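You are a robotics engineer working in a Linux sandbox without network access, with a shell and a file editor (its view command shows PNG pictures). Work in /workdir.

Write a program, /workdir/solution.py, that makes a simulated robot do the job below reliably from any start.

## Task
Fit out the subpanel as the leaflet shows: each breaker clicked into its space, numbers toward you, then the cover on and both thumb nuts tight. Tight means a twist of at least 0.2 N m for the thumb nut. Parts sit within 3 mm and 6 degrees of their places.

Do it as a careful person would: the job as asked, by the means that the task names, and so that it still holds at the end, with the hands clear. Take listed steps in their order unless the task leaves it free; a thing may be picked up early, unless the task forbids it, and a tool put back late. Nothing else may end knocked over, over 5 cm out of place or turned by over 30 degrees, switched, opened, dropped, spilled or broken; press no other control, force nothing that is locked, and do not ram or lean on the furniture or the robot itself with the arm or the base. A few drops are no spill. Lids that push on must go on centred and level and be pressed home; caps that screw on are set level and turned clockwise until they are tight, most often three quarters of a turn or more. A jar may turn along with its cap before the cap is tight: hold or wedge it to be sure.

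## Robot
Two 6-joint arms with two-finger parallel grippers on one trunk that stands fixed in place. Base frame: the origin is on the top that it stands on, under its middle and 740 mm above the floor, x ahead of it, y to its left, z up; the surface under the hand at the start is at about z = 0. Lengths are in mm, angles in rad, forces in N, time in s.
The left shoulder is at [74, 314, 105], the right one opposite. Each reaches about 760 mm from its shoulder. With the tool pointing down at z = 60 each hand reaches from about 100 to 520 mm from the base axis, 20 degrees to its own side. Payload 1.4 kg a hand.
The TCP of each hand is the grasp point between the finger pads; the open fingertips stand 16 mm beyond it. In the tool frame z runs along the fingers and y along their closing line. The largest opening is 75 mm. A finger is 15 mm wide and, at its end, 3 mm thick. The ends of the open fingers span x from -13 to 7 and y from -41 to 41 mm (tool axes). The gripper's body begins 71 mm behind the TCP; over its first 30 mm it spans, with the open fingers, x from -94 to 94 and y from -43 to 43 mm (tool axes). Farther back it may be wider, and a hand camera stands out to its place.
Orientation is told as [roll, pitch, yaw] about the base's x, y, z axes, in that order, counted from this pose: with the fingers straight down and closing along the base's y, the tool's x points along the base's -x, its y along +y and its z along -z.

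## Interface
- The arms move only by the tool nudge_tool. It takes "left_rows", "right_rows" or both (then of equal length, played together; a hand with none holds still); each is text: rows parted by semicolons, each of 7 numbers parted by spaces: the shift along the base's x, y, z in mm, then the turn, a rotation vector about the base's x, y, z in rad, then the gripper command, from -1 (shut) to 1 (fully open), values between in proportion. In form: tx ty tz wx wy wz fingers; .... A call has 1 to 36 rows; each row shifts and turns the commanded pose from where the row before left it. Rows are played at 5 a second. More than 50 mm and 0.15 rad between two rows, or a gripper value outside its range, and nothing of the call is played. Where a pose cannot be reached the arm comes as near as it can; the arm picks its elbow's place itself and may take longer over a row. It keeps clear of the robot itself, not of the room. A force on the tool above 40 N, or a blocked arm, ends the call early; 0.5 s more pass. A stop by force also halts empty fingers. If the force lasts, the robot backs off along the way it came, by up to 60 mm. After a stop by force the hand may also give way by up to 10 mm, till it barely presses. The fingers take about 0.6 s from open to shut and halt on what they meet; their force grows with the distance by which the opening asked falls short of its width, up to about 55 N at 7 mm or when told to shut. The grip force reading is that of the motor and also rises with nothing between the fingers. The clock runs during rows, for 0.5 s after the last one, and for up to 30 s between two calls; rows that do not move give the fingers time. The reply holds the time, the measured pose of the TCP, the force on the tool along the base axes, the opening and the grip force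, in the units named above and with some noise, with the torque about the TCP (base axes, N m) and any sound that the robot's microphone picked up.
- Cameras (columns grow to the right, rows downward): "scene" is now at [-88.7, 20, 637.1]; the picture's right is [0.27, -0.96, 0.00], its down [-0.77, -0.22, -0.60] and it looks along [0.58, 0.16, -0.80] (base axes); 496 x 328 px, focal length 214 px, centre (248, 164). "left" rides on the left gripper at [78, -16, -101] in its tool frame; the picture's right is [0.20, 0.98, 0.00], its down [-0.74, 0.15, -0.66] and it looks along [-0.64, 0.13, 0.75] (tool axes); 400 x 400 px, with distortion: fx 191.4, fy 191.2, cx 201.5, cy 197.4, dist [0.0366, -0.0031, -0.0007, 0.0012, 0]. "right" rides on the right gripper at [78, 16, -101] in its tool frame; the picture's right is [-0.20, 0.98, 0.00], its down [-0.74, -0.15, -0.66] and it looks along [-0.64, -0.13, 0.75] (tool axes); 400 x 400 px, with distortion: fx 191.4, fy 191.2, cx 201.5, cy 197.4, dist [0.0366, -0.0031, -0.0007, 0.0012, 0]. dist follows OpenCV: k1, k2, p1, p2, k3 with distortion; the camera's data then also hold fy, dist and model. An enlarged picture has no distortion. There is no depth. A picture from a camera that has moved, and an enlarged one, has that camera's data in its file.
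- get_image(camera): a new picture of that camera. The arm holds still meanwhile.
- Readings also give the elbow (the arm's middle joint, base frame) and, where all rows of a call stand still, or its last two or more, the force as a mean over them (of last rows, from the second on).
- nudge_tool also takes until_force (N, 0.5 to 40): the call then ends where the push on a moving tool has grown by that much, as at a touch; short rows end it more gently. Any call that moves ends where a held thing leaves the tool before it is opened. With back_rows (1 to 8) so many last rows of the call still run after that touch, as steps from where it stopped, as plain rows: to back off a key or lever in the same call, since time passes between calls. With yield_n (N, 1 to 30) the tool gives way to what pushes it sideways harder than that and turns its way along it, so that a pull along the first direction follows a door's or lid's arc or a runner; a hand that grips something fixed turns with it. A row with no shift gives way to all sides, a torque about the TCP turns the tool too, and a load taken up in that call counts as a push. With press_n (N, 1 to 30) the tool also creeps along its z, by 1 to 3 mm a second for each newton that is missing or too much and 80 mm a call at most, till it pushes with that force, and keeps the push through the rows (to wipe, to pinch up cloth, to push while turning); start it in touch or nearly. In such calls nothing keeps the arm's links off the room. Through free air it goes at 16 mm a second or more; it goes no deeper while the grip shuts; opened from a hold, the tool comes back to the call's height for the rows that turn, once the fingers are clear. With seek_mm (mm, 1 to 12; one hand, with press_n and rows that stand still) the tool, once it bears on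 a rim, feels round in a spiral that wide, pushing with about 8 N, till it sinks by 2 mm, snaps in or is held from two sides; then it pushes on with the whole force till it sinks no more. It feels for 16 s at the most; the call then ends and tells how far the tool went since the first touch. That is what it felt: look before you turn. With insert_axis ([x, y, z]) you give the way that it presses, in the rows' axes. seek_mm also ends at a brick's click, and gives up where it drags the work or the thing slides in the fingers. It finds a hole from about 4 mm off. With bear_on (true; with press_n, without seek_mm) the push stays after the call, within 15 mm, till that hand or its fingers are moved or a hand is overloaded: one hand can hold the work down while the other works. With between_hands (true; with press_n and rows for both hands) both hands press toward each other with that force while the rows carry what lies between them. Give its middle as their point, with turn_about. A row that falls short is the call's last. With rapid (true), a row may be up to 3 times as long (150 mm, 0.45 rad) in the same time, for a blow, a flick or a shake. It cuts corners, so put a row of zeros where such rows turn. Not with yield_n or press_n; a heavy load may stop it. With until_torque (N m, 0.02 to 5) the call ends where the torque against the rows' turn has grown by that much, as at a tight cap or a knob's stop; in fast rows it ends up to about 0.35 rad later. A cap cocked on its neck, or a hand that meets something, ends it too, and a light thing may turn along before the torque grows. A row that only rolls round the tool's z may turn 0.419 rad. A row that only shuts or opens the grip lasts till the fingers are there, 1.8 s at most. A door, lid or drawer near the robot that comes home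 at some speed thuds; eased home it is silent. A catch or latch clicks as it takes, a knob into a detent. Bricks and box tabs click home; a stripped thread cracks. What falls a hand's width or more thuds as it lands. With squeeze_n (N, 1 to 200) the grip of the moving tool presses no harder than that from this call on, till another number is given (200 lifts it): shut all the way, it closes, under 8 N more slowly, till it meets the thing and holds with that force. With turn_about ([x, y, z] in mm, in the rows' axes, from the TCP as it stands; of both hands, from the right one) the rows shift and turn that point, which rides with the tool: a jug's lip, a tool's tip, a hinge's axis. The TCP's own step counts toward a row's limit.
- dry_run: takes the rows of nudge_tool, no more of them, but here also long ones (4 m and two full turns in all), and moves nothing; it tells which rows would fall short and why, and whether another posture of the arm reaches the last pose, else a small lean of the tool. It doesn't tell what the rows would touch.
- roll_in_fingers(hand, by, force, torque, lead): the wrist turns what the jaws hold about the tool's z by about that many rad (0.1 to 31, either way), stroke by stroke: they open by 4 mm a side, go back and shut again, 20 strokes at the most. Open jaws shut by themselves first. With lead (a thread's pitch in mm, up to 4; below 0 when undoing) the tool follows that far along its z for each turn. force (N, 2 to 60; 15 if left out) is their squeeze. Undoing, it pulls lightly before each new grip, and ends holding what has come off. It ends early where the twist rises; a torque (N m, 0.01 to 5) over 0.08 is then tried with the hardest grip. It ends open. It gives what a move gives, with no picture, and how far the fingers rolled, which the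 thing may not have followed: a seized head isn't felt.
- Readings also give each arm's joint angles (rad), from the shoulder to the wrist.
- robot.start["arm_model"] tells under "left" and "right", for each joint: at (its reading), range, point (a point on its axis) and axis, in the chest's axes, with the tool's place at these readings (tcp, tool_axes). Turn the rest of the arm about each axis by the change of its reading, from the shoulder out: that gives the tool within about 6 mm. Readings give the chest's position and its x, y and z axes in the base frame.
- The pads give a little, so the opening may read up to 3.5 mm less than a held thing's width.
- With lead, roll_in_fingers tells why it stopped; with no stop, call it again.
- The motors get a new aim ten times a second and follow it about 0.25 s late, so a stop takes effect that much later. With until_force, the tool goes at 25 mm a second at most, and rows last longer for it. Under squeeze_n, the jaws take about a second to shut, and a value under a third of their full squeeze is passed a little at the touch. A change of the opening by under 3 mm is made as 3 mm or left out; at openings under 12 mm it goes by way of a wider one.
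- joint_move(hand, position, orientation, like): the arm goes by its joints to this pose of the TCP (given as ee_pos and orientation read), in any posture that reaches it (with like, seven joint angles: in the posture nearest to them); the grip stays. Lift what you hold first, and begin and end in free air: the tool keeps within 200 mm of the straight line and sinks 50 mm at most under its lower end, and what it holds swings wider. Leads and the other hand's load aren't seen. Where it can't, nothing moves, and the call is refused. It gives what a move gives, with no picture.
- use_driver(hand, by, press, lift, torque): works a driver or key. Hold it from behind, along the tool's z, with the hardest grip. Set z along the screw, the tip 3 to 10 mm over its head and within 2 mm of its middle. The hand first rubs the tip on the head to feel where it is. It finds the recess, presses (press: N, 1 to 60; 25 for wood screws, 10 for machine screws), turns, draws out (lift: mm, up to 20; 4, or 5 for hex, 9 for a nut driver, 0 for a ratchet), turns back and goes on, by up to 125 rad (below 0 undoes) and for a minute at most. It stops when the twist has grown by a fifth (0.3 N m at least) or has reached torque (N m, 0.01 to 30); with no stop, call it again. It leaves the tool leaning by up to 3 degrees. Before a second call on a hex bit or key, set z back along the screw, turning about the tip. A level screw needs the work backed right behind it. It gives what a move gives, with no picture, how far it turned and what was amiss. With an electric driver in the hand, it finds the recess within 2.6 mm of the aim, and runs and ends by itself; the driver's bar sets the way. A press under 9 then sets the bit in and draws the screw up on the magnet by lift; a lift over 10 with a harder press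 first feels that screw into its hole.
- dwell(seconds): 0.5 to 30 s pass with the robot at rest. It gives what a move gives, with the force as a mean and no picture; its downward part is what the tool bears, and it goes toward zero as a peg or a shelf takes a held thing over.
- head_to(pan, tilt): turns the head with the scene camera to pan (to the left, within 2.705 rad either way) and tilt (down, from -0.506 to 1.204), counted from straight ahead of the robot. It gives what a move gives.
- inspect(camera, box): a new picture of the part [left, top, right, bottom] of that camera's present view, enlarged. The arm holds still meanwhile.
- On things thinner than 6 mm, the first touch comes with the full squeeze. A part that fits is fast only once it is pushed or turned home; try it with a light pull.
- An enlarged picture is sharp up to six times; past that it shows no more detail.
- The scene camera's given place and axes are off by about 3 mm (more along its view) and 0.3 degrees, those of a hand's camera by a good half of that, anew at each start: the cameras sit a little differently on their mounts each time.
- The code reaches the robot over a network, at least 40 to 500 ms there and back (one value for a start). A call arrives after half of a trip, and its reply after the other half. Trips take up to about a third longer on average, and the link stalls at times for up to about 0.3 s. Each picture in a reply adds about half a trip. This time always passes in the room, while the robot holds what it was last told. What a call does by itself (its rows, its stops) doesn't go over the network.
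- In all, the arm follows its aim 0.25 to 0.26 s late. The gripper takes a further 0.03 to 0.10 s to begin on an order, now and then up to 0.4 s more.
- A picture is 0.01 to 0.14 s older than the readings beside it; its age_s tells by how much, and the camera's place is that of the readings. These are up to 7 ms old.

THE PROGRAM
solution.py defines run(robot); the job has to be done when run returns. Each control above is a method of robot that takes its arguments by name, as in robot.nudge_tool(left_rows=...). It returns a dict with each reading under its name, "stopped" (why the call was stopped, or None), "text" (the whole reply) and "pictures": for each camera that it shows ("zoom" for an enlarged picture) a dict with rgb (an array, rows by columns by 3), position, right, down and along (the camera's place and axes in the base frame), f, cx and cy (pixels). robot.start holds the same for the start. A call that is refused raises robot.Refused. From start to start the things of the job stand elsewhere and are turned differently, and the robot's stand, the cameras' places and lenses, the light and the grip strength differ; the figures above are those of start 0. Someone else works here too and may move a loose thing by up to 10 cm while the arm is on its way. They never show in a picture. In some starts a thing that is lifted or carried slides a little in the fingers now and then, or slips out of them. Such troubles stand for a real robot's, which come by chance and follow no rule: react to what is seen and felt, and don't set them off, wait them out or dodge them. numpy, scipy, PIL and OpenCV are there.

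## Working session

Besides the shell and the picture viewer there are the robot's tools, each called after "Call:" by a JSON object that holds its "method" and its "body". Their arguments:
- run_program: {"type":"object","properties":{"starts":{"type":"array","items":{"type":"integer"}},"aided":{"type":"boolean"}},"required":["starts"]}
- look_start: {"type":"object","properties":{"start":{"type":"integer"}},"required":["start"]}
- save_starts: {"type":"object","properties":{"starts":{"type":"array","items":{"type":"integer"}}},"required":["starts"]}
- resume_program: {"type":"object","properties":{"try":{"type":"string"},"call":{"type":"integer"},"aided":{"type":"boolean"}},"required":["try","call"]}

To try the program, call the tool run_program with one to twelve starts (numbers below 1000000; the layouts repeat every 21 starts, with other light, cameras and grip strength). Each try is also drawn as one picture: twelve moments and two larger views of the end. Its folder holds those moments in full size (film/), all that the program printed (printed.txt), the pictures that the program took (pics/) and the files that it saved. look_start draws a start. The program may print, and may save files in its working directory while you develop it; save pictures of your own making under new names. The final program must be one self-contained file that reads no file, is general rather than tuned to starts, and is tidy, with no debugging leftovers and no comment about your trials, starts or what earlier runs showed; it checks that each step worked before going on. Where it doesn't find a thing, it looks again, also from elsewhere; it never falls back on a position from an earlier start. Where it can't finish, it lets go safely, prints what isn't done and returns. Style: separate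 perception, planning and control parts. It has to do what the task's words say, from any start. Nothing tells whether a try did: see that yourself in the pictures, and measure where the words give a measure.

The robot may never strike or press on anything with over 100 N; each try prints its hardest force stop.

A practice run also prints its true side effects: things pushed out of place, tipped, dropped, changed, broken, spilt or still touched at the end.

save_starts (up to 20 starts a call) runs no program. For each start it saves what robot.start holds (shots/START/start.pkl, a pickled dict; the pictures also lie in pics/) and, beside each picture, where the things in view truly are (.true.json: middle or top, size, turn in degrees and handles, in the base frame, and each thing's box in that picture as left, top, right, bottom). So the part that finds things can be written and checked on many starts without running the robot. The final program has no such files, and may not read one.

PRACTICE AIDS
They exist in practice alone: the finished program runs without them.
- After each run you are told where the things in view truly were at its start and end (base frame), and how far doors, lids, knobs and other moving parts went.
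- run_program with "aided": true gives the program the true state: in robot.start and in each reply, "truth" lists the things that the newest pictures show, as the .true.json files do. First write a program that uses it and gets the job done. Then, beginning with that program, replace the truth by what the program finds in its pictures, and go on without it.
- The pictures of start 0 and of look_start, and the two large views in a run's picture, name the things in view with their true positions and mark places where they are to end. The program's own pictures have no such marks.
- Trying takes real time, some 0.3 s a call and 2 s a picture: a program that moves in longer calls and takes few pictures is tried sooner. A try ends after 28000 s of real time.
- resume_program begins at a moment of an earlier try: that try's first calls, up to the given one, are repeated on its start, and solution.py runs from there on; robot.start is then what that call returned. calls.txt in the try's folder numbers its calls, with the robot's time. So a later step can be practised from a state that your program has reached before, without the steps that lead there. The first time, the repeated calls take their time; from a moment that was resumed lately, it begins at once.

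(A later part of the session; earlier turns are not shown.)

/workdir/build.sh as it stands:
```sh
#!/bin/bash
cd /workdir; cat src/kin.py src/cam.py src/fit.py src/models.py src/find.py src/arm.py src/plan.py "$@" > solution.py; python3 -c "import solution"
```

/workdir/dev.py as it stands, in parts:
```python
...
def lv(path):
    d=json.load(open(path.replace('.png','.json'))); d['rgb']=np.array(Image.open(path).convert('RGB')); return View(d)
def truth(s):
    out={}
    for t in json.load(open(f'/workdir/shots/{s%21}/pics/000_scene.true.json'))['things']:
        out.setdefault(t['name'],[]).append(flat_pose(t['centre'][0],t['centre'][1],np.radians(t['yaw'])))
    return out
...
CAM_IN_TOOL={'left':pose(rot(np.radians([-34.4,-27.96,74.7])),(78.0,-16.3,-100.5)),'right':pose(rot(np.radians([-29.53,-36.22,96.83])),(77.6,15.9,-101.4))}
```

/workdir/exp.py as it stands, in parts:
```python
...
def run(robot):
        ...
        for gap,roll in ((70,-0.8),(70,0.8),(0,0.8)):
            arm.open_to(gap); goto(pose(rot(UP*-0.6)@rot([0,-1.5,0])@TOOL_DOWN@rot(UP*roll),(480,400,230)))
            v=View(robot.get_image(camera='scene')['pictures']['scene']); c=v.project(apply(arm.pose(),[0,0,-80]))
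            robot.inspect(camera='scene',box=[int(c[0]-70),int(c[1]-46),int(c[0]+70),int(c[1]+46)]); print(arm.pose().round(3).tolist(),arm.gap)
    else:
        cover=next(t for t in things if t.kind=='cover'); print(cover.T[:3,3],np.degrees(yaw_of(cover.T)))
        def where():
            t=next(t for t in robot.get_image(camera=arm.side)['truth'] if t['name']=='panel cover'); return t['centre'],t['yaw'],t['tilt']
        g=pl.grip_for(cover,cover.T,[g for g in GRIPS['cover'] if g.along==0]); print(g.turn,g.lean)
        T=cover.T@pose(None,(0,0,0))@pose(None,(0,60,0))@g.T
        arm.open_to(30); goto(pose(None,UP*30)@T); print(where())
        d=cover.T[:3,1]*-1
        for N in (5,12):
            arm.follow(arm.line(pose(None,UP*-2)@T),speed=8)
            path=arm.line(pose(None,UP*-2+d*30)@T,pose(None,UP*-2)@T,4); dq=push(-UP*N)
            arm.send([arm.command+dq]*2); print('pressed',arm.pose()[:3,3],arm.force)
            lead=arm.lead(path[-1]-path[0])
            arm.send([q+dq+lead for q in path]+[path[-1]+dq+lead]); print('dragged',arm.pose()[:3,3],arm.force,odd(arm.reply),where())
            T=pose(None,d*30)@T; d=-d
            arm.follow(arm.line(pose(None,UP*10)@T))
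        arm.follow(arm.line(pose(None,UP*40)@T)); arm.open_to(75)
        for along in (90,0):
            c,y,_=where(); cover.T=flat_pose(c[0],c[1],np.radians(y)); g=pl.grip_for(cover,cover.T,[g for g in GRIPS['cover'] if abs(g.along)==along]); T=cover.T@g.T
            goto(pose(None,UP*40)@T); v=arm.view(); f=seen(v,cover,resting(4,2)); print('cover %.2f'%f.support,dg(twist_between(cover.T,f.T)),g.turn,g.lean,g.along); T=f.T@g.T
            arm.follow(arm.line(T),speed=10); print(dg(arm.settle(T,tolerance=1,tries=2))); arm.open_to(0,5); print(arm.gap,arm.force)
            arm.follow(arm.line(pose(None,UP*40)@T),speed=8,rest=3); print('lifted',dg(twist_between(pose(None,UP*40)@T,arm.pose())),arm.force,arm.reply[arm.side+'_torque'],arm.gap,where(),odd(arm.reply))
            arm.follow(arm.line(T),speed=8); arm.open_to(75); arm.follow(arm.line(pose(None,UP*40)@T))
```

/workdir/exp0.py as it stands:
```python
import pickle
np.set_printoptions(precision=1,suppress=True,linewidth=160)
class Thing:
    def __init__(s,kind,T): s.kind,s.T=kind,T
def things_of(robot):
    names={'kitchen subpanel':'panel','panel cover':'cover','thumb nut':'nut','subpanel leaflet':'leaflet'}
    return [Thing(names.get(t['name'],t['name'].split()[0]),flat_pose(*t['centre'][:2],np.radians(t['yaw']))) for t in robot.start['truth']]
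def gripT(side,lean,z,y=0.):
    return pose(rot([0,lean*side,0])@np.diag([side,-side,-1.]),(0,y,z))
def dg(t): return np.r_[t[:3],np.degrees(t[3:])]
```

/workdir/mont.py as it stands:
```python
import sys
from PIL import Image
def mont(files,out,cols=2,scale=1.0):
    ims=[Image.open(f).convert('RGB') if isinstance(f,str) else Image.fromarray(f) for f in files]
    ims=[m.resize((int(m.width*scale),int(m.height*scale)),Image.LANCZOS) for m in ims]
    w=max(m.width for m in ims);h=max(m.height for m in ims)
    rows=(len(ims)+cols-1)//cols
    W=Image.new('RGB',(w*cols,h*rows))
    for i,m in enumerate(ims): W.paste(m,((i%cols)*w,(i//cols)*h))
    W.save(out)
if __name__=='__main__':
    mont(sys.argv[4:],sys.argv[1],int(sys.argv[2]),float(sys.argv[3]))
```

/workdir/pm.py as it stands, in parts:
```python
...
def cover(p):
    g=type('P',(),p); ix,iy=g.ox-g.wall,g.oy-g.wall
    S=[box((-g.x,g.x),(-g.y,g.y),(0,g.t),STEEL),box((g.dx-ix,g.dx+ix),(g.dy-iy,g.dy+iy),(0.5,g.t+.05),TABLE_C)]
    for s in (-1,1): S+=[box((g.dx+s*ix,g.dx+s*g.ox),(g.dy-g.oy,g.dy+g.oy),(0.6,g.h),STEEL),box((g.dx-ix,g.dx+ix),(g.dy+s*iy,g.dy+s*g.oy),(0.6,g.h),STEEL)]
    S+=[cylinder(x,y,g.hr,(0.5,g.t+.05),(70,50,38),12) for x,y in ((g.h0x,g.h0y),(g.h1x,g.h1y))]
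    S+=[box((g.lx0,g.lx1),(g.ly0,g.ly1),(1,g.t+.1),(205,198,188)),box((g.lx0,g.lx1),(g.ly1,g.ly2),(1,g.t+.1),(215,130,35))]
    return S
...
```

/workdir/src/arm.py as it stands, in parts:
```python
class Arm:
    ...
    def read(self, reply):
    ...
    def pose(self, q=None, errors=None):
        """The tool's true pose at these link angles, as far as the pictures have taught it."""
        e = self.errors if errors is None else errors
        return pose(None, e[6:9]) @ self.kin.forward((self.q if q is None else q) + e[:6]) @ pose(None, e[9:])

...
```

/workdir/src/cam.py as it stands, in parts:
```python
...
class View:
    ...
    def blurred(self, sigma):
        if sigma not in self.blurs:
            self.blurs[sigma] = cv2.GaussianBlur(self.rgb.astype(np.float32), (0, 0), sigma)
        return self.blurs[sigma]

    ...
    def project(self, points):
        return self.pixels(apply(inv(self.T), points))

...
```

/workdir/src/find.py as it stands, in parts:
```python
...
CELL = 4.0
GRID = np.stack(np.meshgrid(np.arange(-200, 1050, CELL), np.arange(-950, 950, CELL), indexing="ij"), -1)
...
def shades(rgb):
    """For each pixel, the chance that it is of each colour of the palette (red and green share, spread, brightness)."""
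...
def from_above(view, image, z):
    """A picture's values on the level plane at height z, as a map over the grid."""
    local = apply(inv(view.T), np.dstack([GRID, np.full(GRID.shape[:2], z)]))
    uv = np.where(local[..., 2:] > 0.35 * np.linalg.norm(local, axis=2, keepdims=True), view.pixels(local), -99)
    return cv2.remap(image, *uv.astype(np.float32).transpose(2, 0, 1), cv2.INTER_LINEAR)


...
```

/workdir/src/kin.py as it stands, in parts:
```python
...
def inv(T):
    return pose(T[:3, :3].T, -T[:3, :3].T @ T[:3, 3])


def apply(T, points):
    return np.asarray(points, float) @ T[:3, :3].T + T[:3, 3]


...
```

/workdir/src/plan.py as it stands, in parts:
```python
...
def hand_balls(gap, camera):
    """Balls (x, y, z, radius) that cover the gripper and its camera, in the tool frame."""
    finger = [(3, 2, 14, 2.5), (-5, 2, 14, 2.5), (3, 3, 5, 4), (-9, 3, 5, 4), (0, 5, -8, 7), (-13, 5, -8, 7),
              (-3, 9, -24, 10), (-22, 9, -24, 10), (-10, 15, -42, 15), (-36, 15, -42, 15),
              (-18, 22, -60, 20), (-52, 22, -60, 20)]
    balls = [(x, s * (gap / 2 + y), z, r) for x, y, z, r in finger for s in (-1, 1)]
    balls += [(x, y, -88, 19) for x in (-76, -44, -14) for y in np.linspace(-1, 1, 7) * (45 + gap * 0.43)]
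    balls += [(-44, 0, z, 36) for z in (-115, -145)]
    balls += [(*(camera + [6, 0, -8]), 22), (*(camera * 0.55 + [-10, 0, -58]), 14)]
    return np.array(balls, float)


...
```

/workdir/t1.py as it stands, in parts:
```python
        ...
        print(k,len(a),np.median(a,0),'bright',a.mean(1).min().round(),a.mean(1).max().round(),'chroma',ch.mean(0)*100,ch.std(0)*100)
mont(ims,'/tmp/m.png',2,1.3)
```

Call:
{"method": "run_program", "body": {"starts": [0,17], "aided": true}}

```text
start 0: the program ran to its end; ended at 147 s after 106 calls; force stops 0; side effects: none; picture: runs/010_start0/film.png
truly, at the start (base frame, mm): kitchen subpanel middle [411.0, 128.0, 45.0], turned -140.0 degrees; panel cover middle [769.0, 305.0, 11.0], turned -136.0 degrees; green double breaker middle [140.0, -14.0, 36.0], turned -157.0 degrees; red breaker middle [570.0, 318.0, 36.0], turned -173.0 degrees; blue breaker middle [118.0, -198.0, 36.0], turned -153.0 degrees; white breaker middle [466.0, 418.0, 36.0], turned -154.0 degrees; red breaker middle [243.0, 4.0, 36.0], turned -139.0 degrees; yellow breaker middle [668.0, 547.0, 36.0], turned -106.0 degrees; blue breaker middle [568.0, 510.0, 36.0], turned -159.0 degrees; thumb nut middle [274.0, -66.0, 8.0], turned -143.0 degrees; thumb nut middle [167.0, -100.0, 8.0], turned -165.0 degrees; subpanel leaflet middle [551.0, -157.0, 133.0], turned -123.0 degrees
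truly, at the end (base frame, mm): kitchen subpanel middle [411.0, 128.0, 45.0], turned -140.0 degrees; panel cover middle [769.0, 305.0, 11.0], turned -136.0 degrees; green double breaker middle [140.0, -14.0, 36.0], turned -157.0 degrees; red breaker middle [570.0, 318.0, 36.0], turned -173.0 degrees; white breaker middle [467.0, 417.0, 36.0], turned -154.0 degrees; red breaker middle [243.0, 4.0, 36.0], turned -139.0 degrees; yellow breaker middle [668.0, 547.0, 36.0], turned -106.0 degrees; blue breaker middle [568.0, 510.0, 36.0], turned -159.0 degrees; thumb nut middle [274.0, -66.0, 8.0], turned -143.0 degrees; subpanel leaflet middle [551.0, -157.0, 133.0], turned -123.0 degrees
calib 0.77 [ 0.4 -4.2 -3.4  2.7 -0.8 -3.2]
calib 0.78 [-1.8  0.3  1.9 -0.1 -0.8 -0.5]
0 1.5 0 z0 99 [(-5, -4.2, 3), (-10, -4.8, 5), (-15, -4.9, 6), (-20, -4.9, 9)] {}
0 1.0 0 z0 35 [(0, -0.1, 3), (-5, -4.1, 3), (-10, -7.7, 5), (-15, -8.0, 8)] {}
70 1.5 0.6 z0 94 [(-5, -4.5, 3), (-10, -4.9, 4), (-15, -5.5, 7), (-20, -5.5, 8)] {}
70 1.5 -0.6 z0 74 [(-10, -7.2, 3), (-15, -7.4, 6), (-20, -7.9, 7), (-25, -7.7, 9)] {}
70 1.4 1.57 z0 78 [(-30, -28.9, 2), (-35, -29.2, 4), (-40, -30.5, 6), (-45, -31.4, 7)] {}
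0 1.4 1.57 z0 48 [(-20, -19.9, 3), (-25, -20.8, 4), (-30, -21.6, 5), (-35, -22.2, 8)] {}
0 1.0 -1.57 z0 12 [(-15, -5.3, 5), (-20, -6.8, 6), (-25, -8.1, 6), (-30, -9.9, 7)] {}
[[-0.446, 0.351, 0.823, 479.529], [-0.566, 0.603, -0.563, 399.7], [-0.694, -0.717, -0.07, 227.658], [0.0, 0.0, 0.0, 1.0]] 69.7
[[0.364, 0.432, 0.825, 479.673], [0.618, 0.551, -0.561, 400.0], [-0.697, 0.714, -0.067, 231.103], [0.0, 0.0, 0.0, 1.0]] 69.7
[[0.364, 0.436, 0.823, 479.444], [0.621, 0.545, -0.563, 399.8], [-0.694, 0.717, -0.072, 229.693], [0.0, 0.0, 0.0, 1.0]] 0.0

start 17: the program crashed; ended at 15 s after 7 calls; force stops 0; side effects: none; picture: runs/010_start17/film.png
truly, at the start (base frame, mm): kitchen subpanel middle [379.0, -281.0, 45.0], turned -45.0 degrees; panel cover middle [311.0, 127.0, 11.0], turned -38.0 degrees; green double breaker middle [503.0, -521.0, 36.0], turned -36.0 degrees; red breaker middle [155.0, -176.0, 36.0], turned -50.0 degrees; blue breaker middle [729.0, -447.0, 36.0], turned -63.0 degrees; white breaker middle [165.0, -49.0, 36.0], turned -45.0 degrees; red breaker middle [495.0, -425.0, 36.0], turned -44.0 degrees; yellow breaker middle [67.0, -120.0, 36.0], turned -23.0 degrees; blue breaker middle [126.0, 34.0, 36.0], turned -15.0 degrees; thumb nut middle [586.0, -283.0, 8.0], turned -11.0 degrees; thumb nut middle [540.0, -445.0, 8.0], turned -15.0 degrees; subpanel leaflet middle [671.0, -58.0, 133.0], turned -39.0 degrees
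truly, at the end (base frame, mm): kitchen subpanel middle [379.0, -281.0, 45.0], turned -45.0 degrees; panel cover middle [311.0, 127.0, 11.0], turned -38.0 degrees; green double breaker middle [503.0, -521.0, 36.0], turned -36.0 degrees; red breaker middle [155.0, -176.0, 36.0], turned -50.0 degrees; blue breaker middle [729.0, -447.0, 36.0], turned -63.0 degrees; white breaker middle [165.0, -49.0, 36.0], turned -45.0 degrees; red breaker middle [495.0, -425.0, 36.0], turned -44.0 degrees; yellow breaker middle [67.0, -120.0, 36.0], turned -23.0 degrees; blue breaker middle [126.0, 34.0, 36.0], turned -15.0 degrees; thumb nut middle [586.0, -283.0, 8.0], turned -11.0 degrees; subpanel leaflet middle [671.0, -58.0, 133.0], turned -39.0 degrees
calib 0.80 [-0.4  0.4  2.6  1.1  0.8  0.6]
calib 0.75 [-1.8 -1.4  0.8  0.  -0.3 -0.1]
[311. 127.   0.] -38.0
3.141592653589793 -0.01999999999999999
([311.0, 127.0, 11.0], -38.0, 0)
Traceback (most recent call last):
  File "solution.py", line 1048, in run
    arm.follow(arm.line(pose(None,UP*-2)@T),speed=8)
    ~~~~~~~~~~^^^^^^^^^^^^^^^^^^^^^^^^^^^^^^^^^^^^^^
  File "solution.py", line 716, in follow
    for goal in path:
                ^^^^
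TypeError: 'NoneType' object is not iterable
```

```bash
cd /workdir && cat > t4.py <<'E'
from dev import *
fs=sorted(glob.glob('runs/010_start0/pics/*zoom.png'))
L=[l for l in open('runs/010_start0/printed.txt') if l.startswith('[[')]
ims=[]
for f,l in zip(fs,L):
    v=lv(f); T=np.array(eval(l[:l.rindex(']')+1])); gap=float(l.split()[-1]); im=v.rgb.copy()
    for b in hand_balls(gap,CAM_IN_TOOL['left'][:3,3]):
        p=apply(T,b[:3]); u=v.project(p); r=b[3]*v.f[0]/apply(inv(v.T),p)[2]
        cv2.circle(im,tuple(u.round().astype(int)),int(r),(0,255,0),1)
    ims+= [v.rgb,im]
mont(ims,'/tmp/m.png',2,1.3)
E
python3 t4.py
```

```text
(no output)
```

View /tmp/m.png

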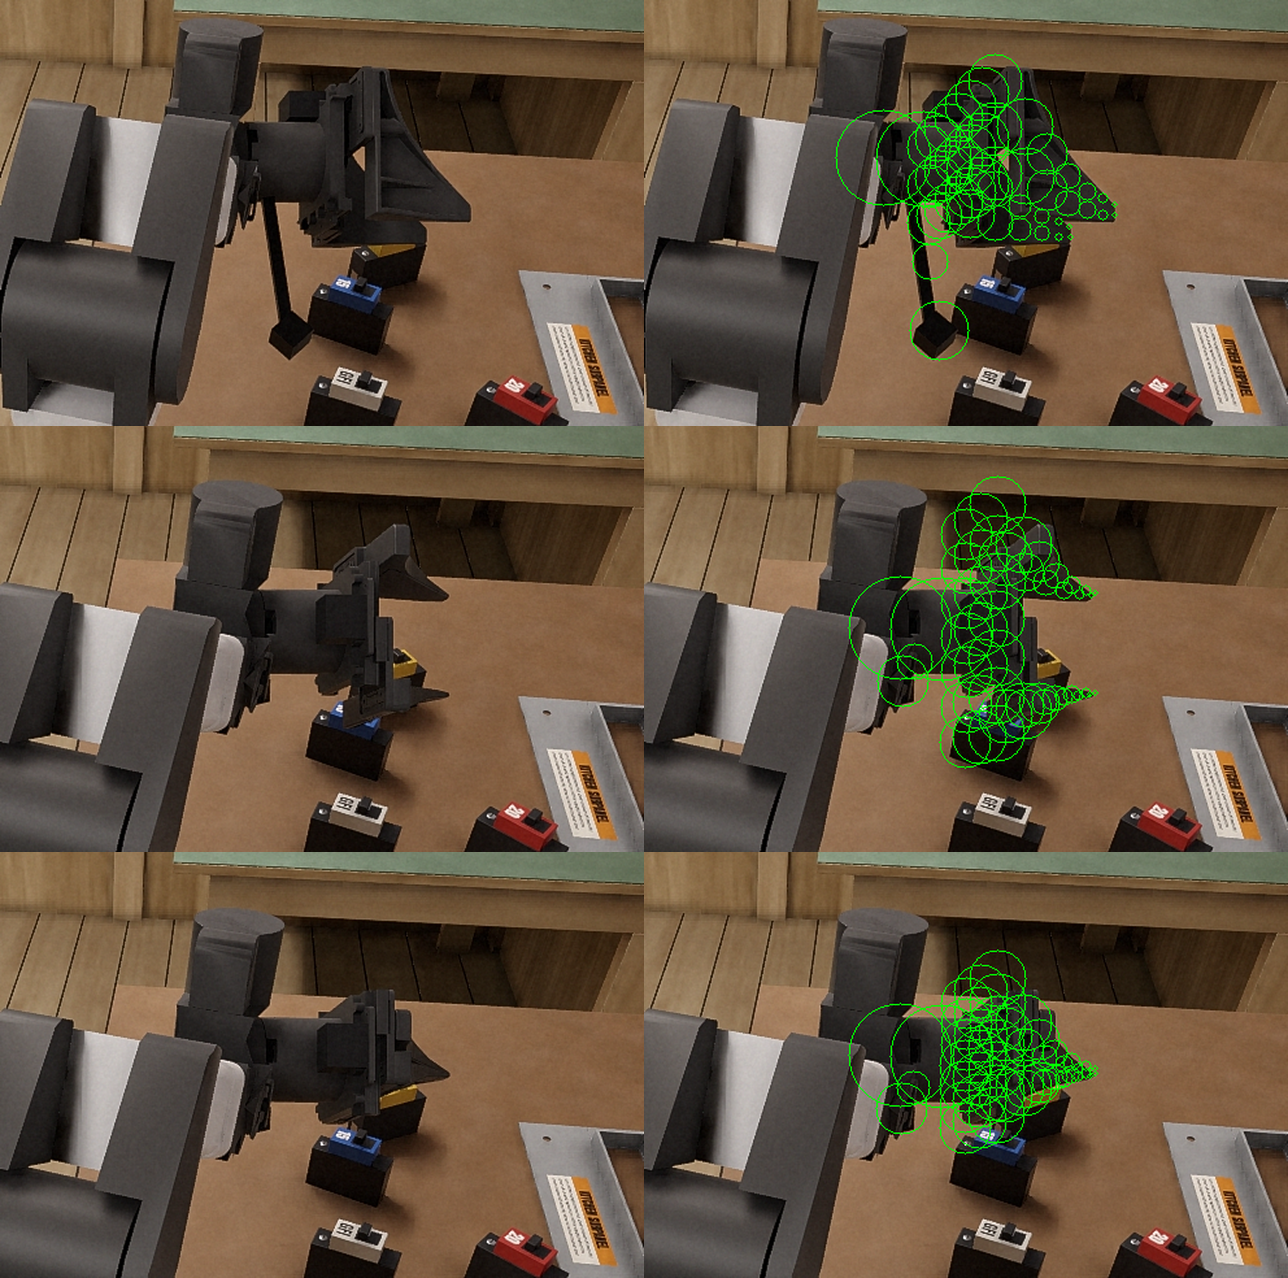

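```bash
cd /workdir && python3 - <<'E'
s=open('src/plan.py').read()
a=s.index('    finger = [(3, 2, 14'); b=s.index('    return np.array(balls, float)')
s=s[:a]+'''    finger = [(3, 2, 14, 2.5), (-5, 2, 14, 2.5), (4, 3, 5, 3.5), (-10, 3, 5, 4), (2, 4, -8, 5), (-17, 5, -8, 6),
              (0, 7, -24, 8), (-26, 8, -24, 9), (-3, 10, -42, 11), (-25, 10, -42, 11), (-46, 10, -42, 11)]
    finger += [(x, 13, -62, 14) for x in (-6, -31, -56, -81)]
    balls = [(x, s * (gap / 2 + y), z, r) for x, y, z, r in finger for s in (-1, 1)]
    balls += [(x, y, -87, 18) for x in (-77, -44, -11) for y in (-27, 0, 27)]
    balls += [(-44, 0, z, 33) for z in (-115, -145)]
    balls += [(*(camera + [6, 0, -8]), 17.5)] + [(x, camera[1] * x / 84, x / 5 - 128, 7) for x in (5, 25, 45, 62)]
'''+s[b:]
open('src/plan.py','w').write(s)
s=open('exp.py').read()
s=s.replace("pose(None,(0,60,0))@g.T","pose(None,(0,-55,0))@g.T").replace("d=cover.T[:3,1]*-1","d=cover.T[:3,0]*-1")
open('exp.py','w').write(s)
E
./build.sh exp0.py exp.py
```

```text
(no output)
```

Call:
{"method": "run_program", "body": {"starts": [17], "aided": true}}

```text
start 17: the program crashed; ended at 44 s after 26 calls; force stops 0; side effects: sub cover is still touched; picture: runs/011_start17/film.png
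truly, at the start (base frame, mm): kitchen subpanel middle [379.0, -281.0, 45.0], turned -45.0 degrees; panel cover middle [311.0, 127.0, 11.0], turned -38.0 degrees; green double breaker middle [503.0, -521.0, 36.0], turned -36.0 degrees; red breaker middle [155.0, -176.0, 36.0], turned -50.0 degrees; blue breaker middle [729.0, -447.0, 36.0], turned -63.0 degrees; white breaker middle [165.0, -49.0, 36.0], turned -45.0 degrees; red breaker middle [495.0, -425.0, 36.0], turned -44.0 degrees; yellow breaker middle [67.0, -120.0, 36.0], turned -23.0 degrees; blue breaker middle [126.0, 34.0, 36.0], turned -15.0 degrees; thumb nut middle [586.0, -283.0, 8.0], turned -11.0 degrees; thumb nut middle [540.0, -445.0, 8.0], turned -15.0 degrees; subpanel leaflet middle [671.0, -58.0, 133.0], turned -39.0 degrees
truly, at the end (base frame, mm): kitchen subpanel middle [379.0, -281.0, 45.0], turned -45.0 degrees; panel cover middle [312.0, 127.0, 11.0], turned -38.0 degrees; green double breaker middle [503.0, -521.0, 36.0], turned -36.0 degrees; red breaker middle [155.0, -176.0, 36.0], turned -50.0 degrees; blue breaker middle [729.0, -447.0, 36.0], turned -63.0 degrees; white breaker middle [165.0, -49.0, 36.0], turned -45.0 degrees; red breaker middle [495.0, -425.0, 36.0], turned -44.0 degrees; yellow breaker middle [67.0, -120.0, 36.0], turned -23.0 degrees; blue breaker middle [126.0, 34.0, 36.0], turned -15.0 degrees; thumb nut middle [586.0, -283.0, 8.0], turned -11.0 degrees; subpanel leaflet middle [671.0, -58.0, 133.0], turned -39.0 degrees
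calib 0.80 [-0.4  0.4  2.6  1.1  0.8  0.6]
calib 0.73 [-1.7 -1.6  0.6  0.  -0.4 -0.1]
[311. 127.   0.] -38.0
3.141592653589793 -0.01999999999999999
([311.0, 127.0, 11.0], -38.0, 0)
pressed [274.8  85.1  19.5] [1.3 2.3 8.8]
dragged [261.5  94.7  19.9] [-0.9 -7.4  4.3] {} ([302.0, 134.0, 11.0], -38.0, 0)
pressed [251.7 101.8  18.2] [ 1.1  0.9 16.5]
dragged [264.2  92.4  19.3] [-0.8  6.6 11.1] {} ([311.0, 127.0, 11.0], -38.0, 0)
cover 0.74 [-3.2  1.5  2.3  0.3  1.  -0.5] 0 0.08000000000000002 90
[-0.  -0.3 -1.9 -0.4  0.3 -0.2]
52.8 [-3.  -2.3  2.8]
Traceback (most recent call last):
  File "solution.py", line 1060, in run
    arm.follow(arm.line(pose(None,UP*40)@T),speed=8,rest=3); print('lifted',dg(twist_between(pose(None,UP*40)@T,arm.pose())),arm.force,arm.reply[arm.side+'_torque'],arm.gap,where(),odd(arm.reply))
    ~~~~~~~~~~^^^^^^^^^^^^^^^^^^^^^^^^^^^^^^^^^^^^^^^^^^^^^
  File "solution.py", line 716, in follow
    for goal in path:
                ^^^^
TypeError: 'NoneType' object is not iterable
```

```bash
cd /workdir && python3 - <<'E'
s=open('exp.py').read()
s=s.replace("if abs(g.along)==along]","if abs(g.along)==along and g.lean>.3]").replace("if g.along==0]","if g.along==0 and g.lean>.15]").replace("d*30","d*70").replace("for N in (5,12)","for N in (3,8)")
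open('exp.py','w').write(s)
E
./build.sh exp0.py exp.py
```

```text
(no output)
```

Call:
{"method": "run_program", "body": {"starts": [17], "aided": true}}

```text
start 17: the program crashed; ended at 45 s after 26 calls; force stops 0; side effects: sub cover is still touched; picture: runs/012_start17/film.png
truly, at the start (base frame, mm): kitchen subpanel middle [379.0, -281.0, 45.0], turned -45.0 degrees; panel cover middle [311.0, 127.0, 11.0], turned -38.0 degrees; green double breaker middle [503.0, -521.0, 36.0], turned -36.0 degrees; red breaker middle [155.0, -176.0, 36.0], turned -50.0 degrees; blue breaker middle [729.0, -447.0, 36.0], turned -63.0 degrees; white breaker middle [165.0, -49.0, 36.0], turned -45.0 degrees; red breaker middle [495.0, -425.0, 36.0], turned -44.0 degrees; yellow breaker middle [67.0, -120.0, 36.0], turned -23.0 degrees; blue breaker middle [126.0, 34.0, 36.0], turned -15.0 degrees; thumb nut middle [586.0, -283.0, 8.0], turned -11.0 degrees; thumb nut middle [540.0, -445.0, 8.0], turned -15.0 degrees; subpanel leaflet middle [671.0, -58.0, 133.0], turned -39.0 degrees
truly, at the end (base frame, mm): kitchen subpanel middle [379.0, -281.0, 45.0], turned -45.0 degrees; panel cover middle [320.0, 125.0, 11.0], turned -40.0 degrees; green double breaker middle [503.0, -521.0, 36.0], turned -36.0 degrees; red breaker middle [155.0, -176.0, 36.0], turned -50.0 degrees; blue breaker middle [729.0, -447.0, 36.0], turned -63.0 degrees; white breaker middle [165.0, -49.0, 36.0], turned -45.0 degrees; red breaker middle [495.0, -425.0, 36.0], turned -44.0 degrees; yellow breaker middle [67.0, -120.0, 36.0], turned -23.0 degrees; blue breaker middle [126.0, 34.0, 36.0], turned -15.0 degrees; thumb nut middle [586.0, -283.0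, 8.0], turned -11.0 degrees; subpanel leaflet middle [671.0, -58.0, 133.0], turned -39.0 degrees
calib 0.79 [-0.6  0.3  2.7  1.2  0.8  0.5]
calib 0.73 [-1.3 -1.3  0.9 -0.  -0.3 -0.1]
[311. 127.   0.] -38.0
0 0.4800000000000001
([311.0, 127.0, 11.0], -38.0, 0)
pressed [280.   79.2  21.4] [0.2 1.3 6.4]
dragged [235.7 118.3  22. ] [-1.  -7.6  3.8] {} ([280.0, 155.0, 11.0], -42.0, 0)
pressed [224.6 122.   21.2] [ 2.1  0.8 13.6]
dragged [269.1  85.5  20.7] [0.1 4.  6.2] {} ([320.0, 126.0, 11.0], -40.0, 0)
cover 0.80 [-5.5  1.9  2.7  0.4  1.3  0.1] 0 0.4800000000000001 -90
[ 0.3 -0.   0.6 -0.2  0.1  0.1]
52.8 [4.5 8.9 0.3]
Traceback (most recent call last):
  File "solution.py", line 1060, in run
    arm.follow(arm.line(pose(None,UP*40)@T),speed=8,rest=3); print('lifted',dg(twist_between(pose(None,UP*40)@T,arm.pose())),arm.force,arm.reply[arm.side+'_torque'],arm.gap,where(),odd(arm.reply))
    ~~~~~~~~~~^^^^^^^^^^^^^^^^^^^^^^^^^^^^^^^^^^^^^^^^^^^^^
  File "solution.py", line 716, in follow
    for goal in path:
                ^^^^
TypeError: 'NoneType' object is not iterable
```

```bash
cd /workdir
cat >> src/find.py <<'E'


def table_outline(views, anchors):
    """The convex area of the table: what has its colour and adjoins the points that are known to lie on it."""
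    cells = ((np.array(anchors) - GRID[0, 0]) / CELL).astype(np.int32)[:, ::-1]
    known = cv2.fillConvexPoly(np.zeros(GRID.shape[:2], np.uint8), cv2.convexHull(cells), 1) > 0
    alike = np.zeros(known.shape, np.uint8)
    for view in views:
        rgb = from_above(view, view.blurred(1.3), 0) + 1
        hue = (rgb[..., 1] - rgb[..., 2]) / np.maximum(rgb[..., 0] - rgb[..., 2], 1)
        wooden = from_above(view, view.shades["wood"] + view.shades["floor"], 0) > 0.8
        if (wooden & known).sum() > 500:
            alike |= wooden & (hue < np.median(hue[wooden & known]) + 0.05)
    alike = cv2.morphologyEx(alike, cv2.MORPH_OPEN, np.ones((13, 13), np.uint8))
    labels = cv2.connectedComponents(alike)[1]
    near = cv2.distanceTransform((~known).astype(np.uint8), cv2.DIST_L2, 3) * CELL < 220
    return ConvexHull(GRID[known | near & np.isin(labels, labels[known & (labels > 0)])]).equations
E
cat > t4.py <<'E'
from dev import *
ims=[]
for s in (22,24,25,27,31,32,33,35,36,38,39):
    vs=[lv(f) for f in sorted(glob.glob(f'runs/009_start{s}/pics/0*_scene.png'))[1:]]
    for v in vs: v.shades=shades(v.blurred(.7))
    eq=table_outline(vs,[T[:2,3] for v in truth(s).values() for T in v]+[(60,300),(60,-300),(0,0)])
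    im=from_above(vs[0],vs[0].rgb,0); im=np.where(im.sum(2,keepdims=True)>0,im,from_above(vs[1],vs[1].rgb,0))
    d=(GRID@eq[:,:2].T+eq[:,2]).max(-1); im[np.abs(d)<3]=(0,255,255); ims.append(im[::-1,::-1].copy())
mont(ims,'/tmp/m.png',4,0.8)
E
python3 t4.py
```

```text
(no output)
```

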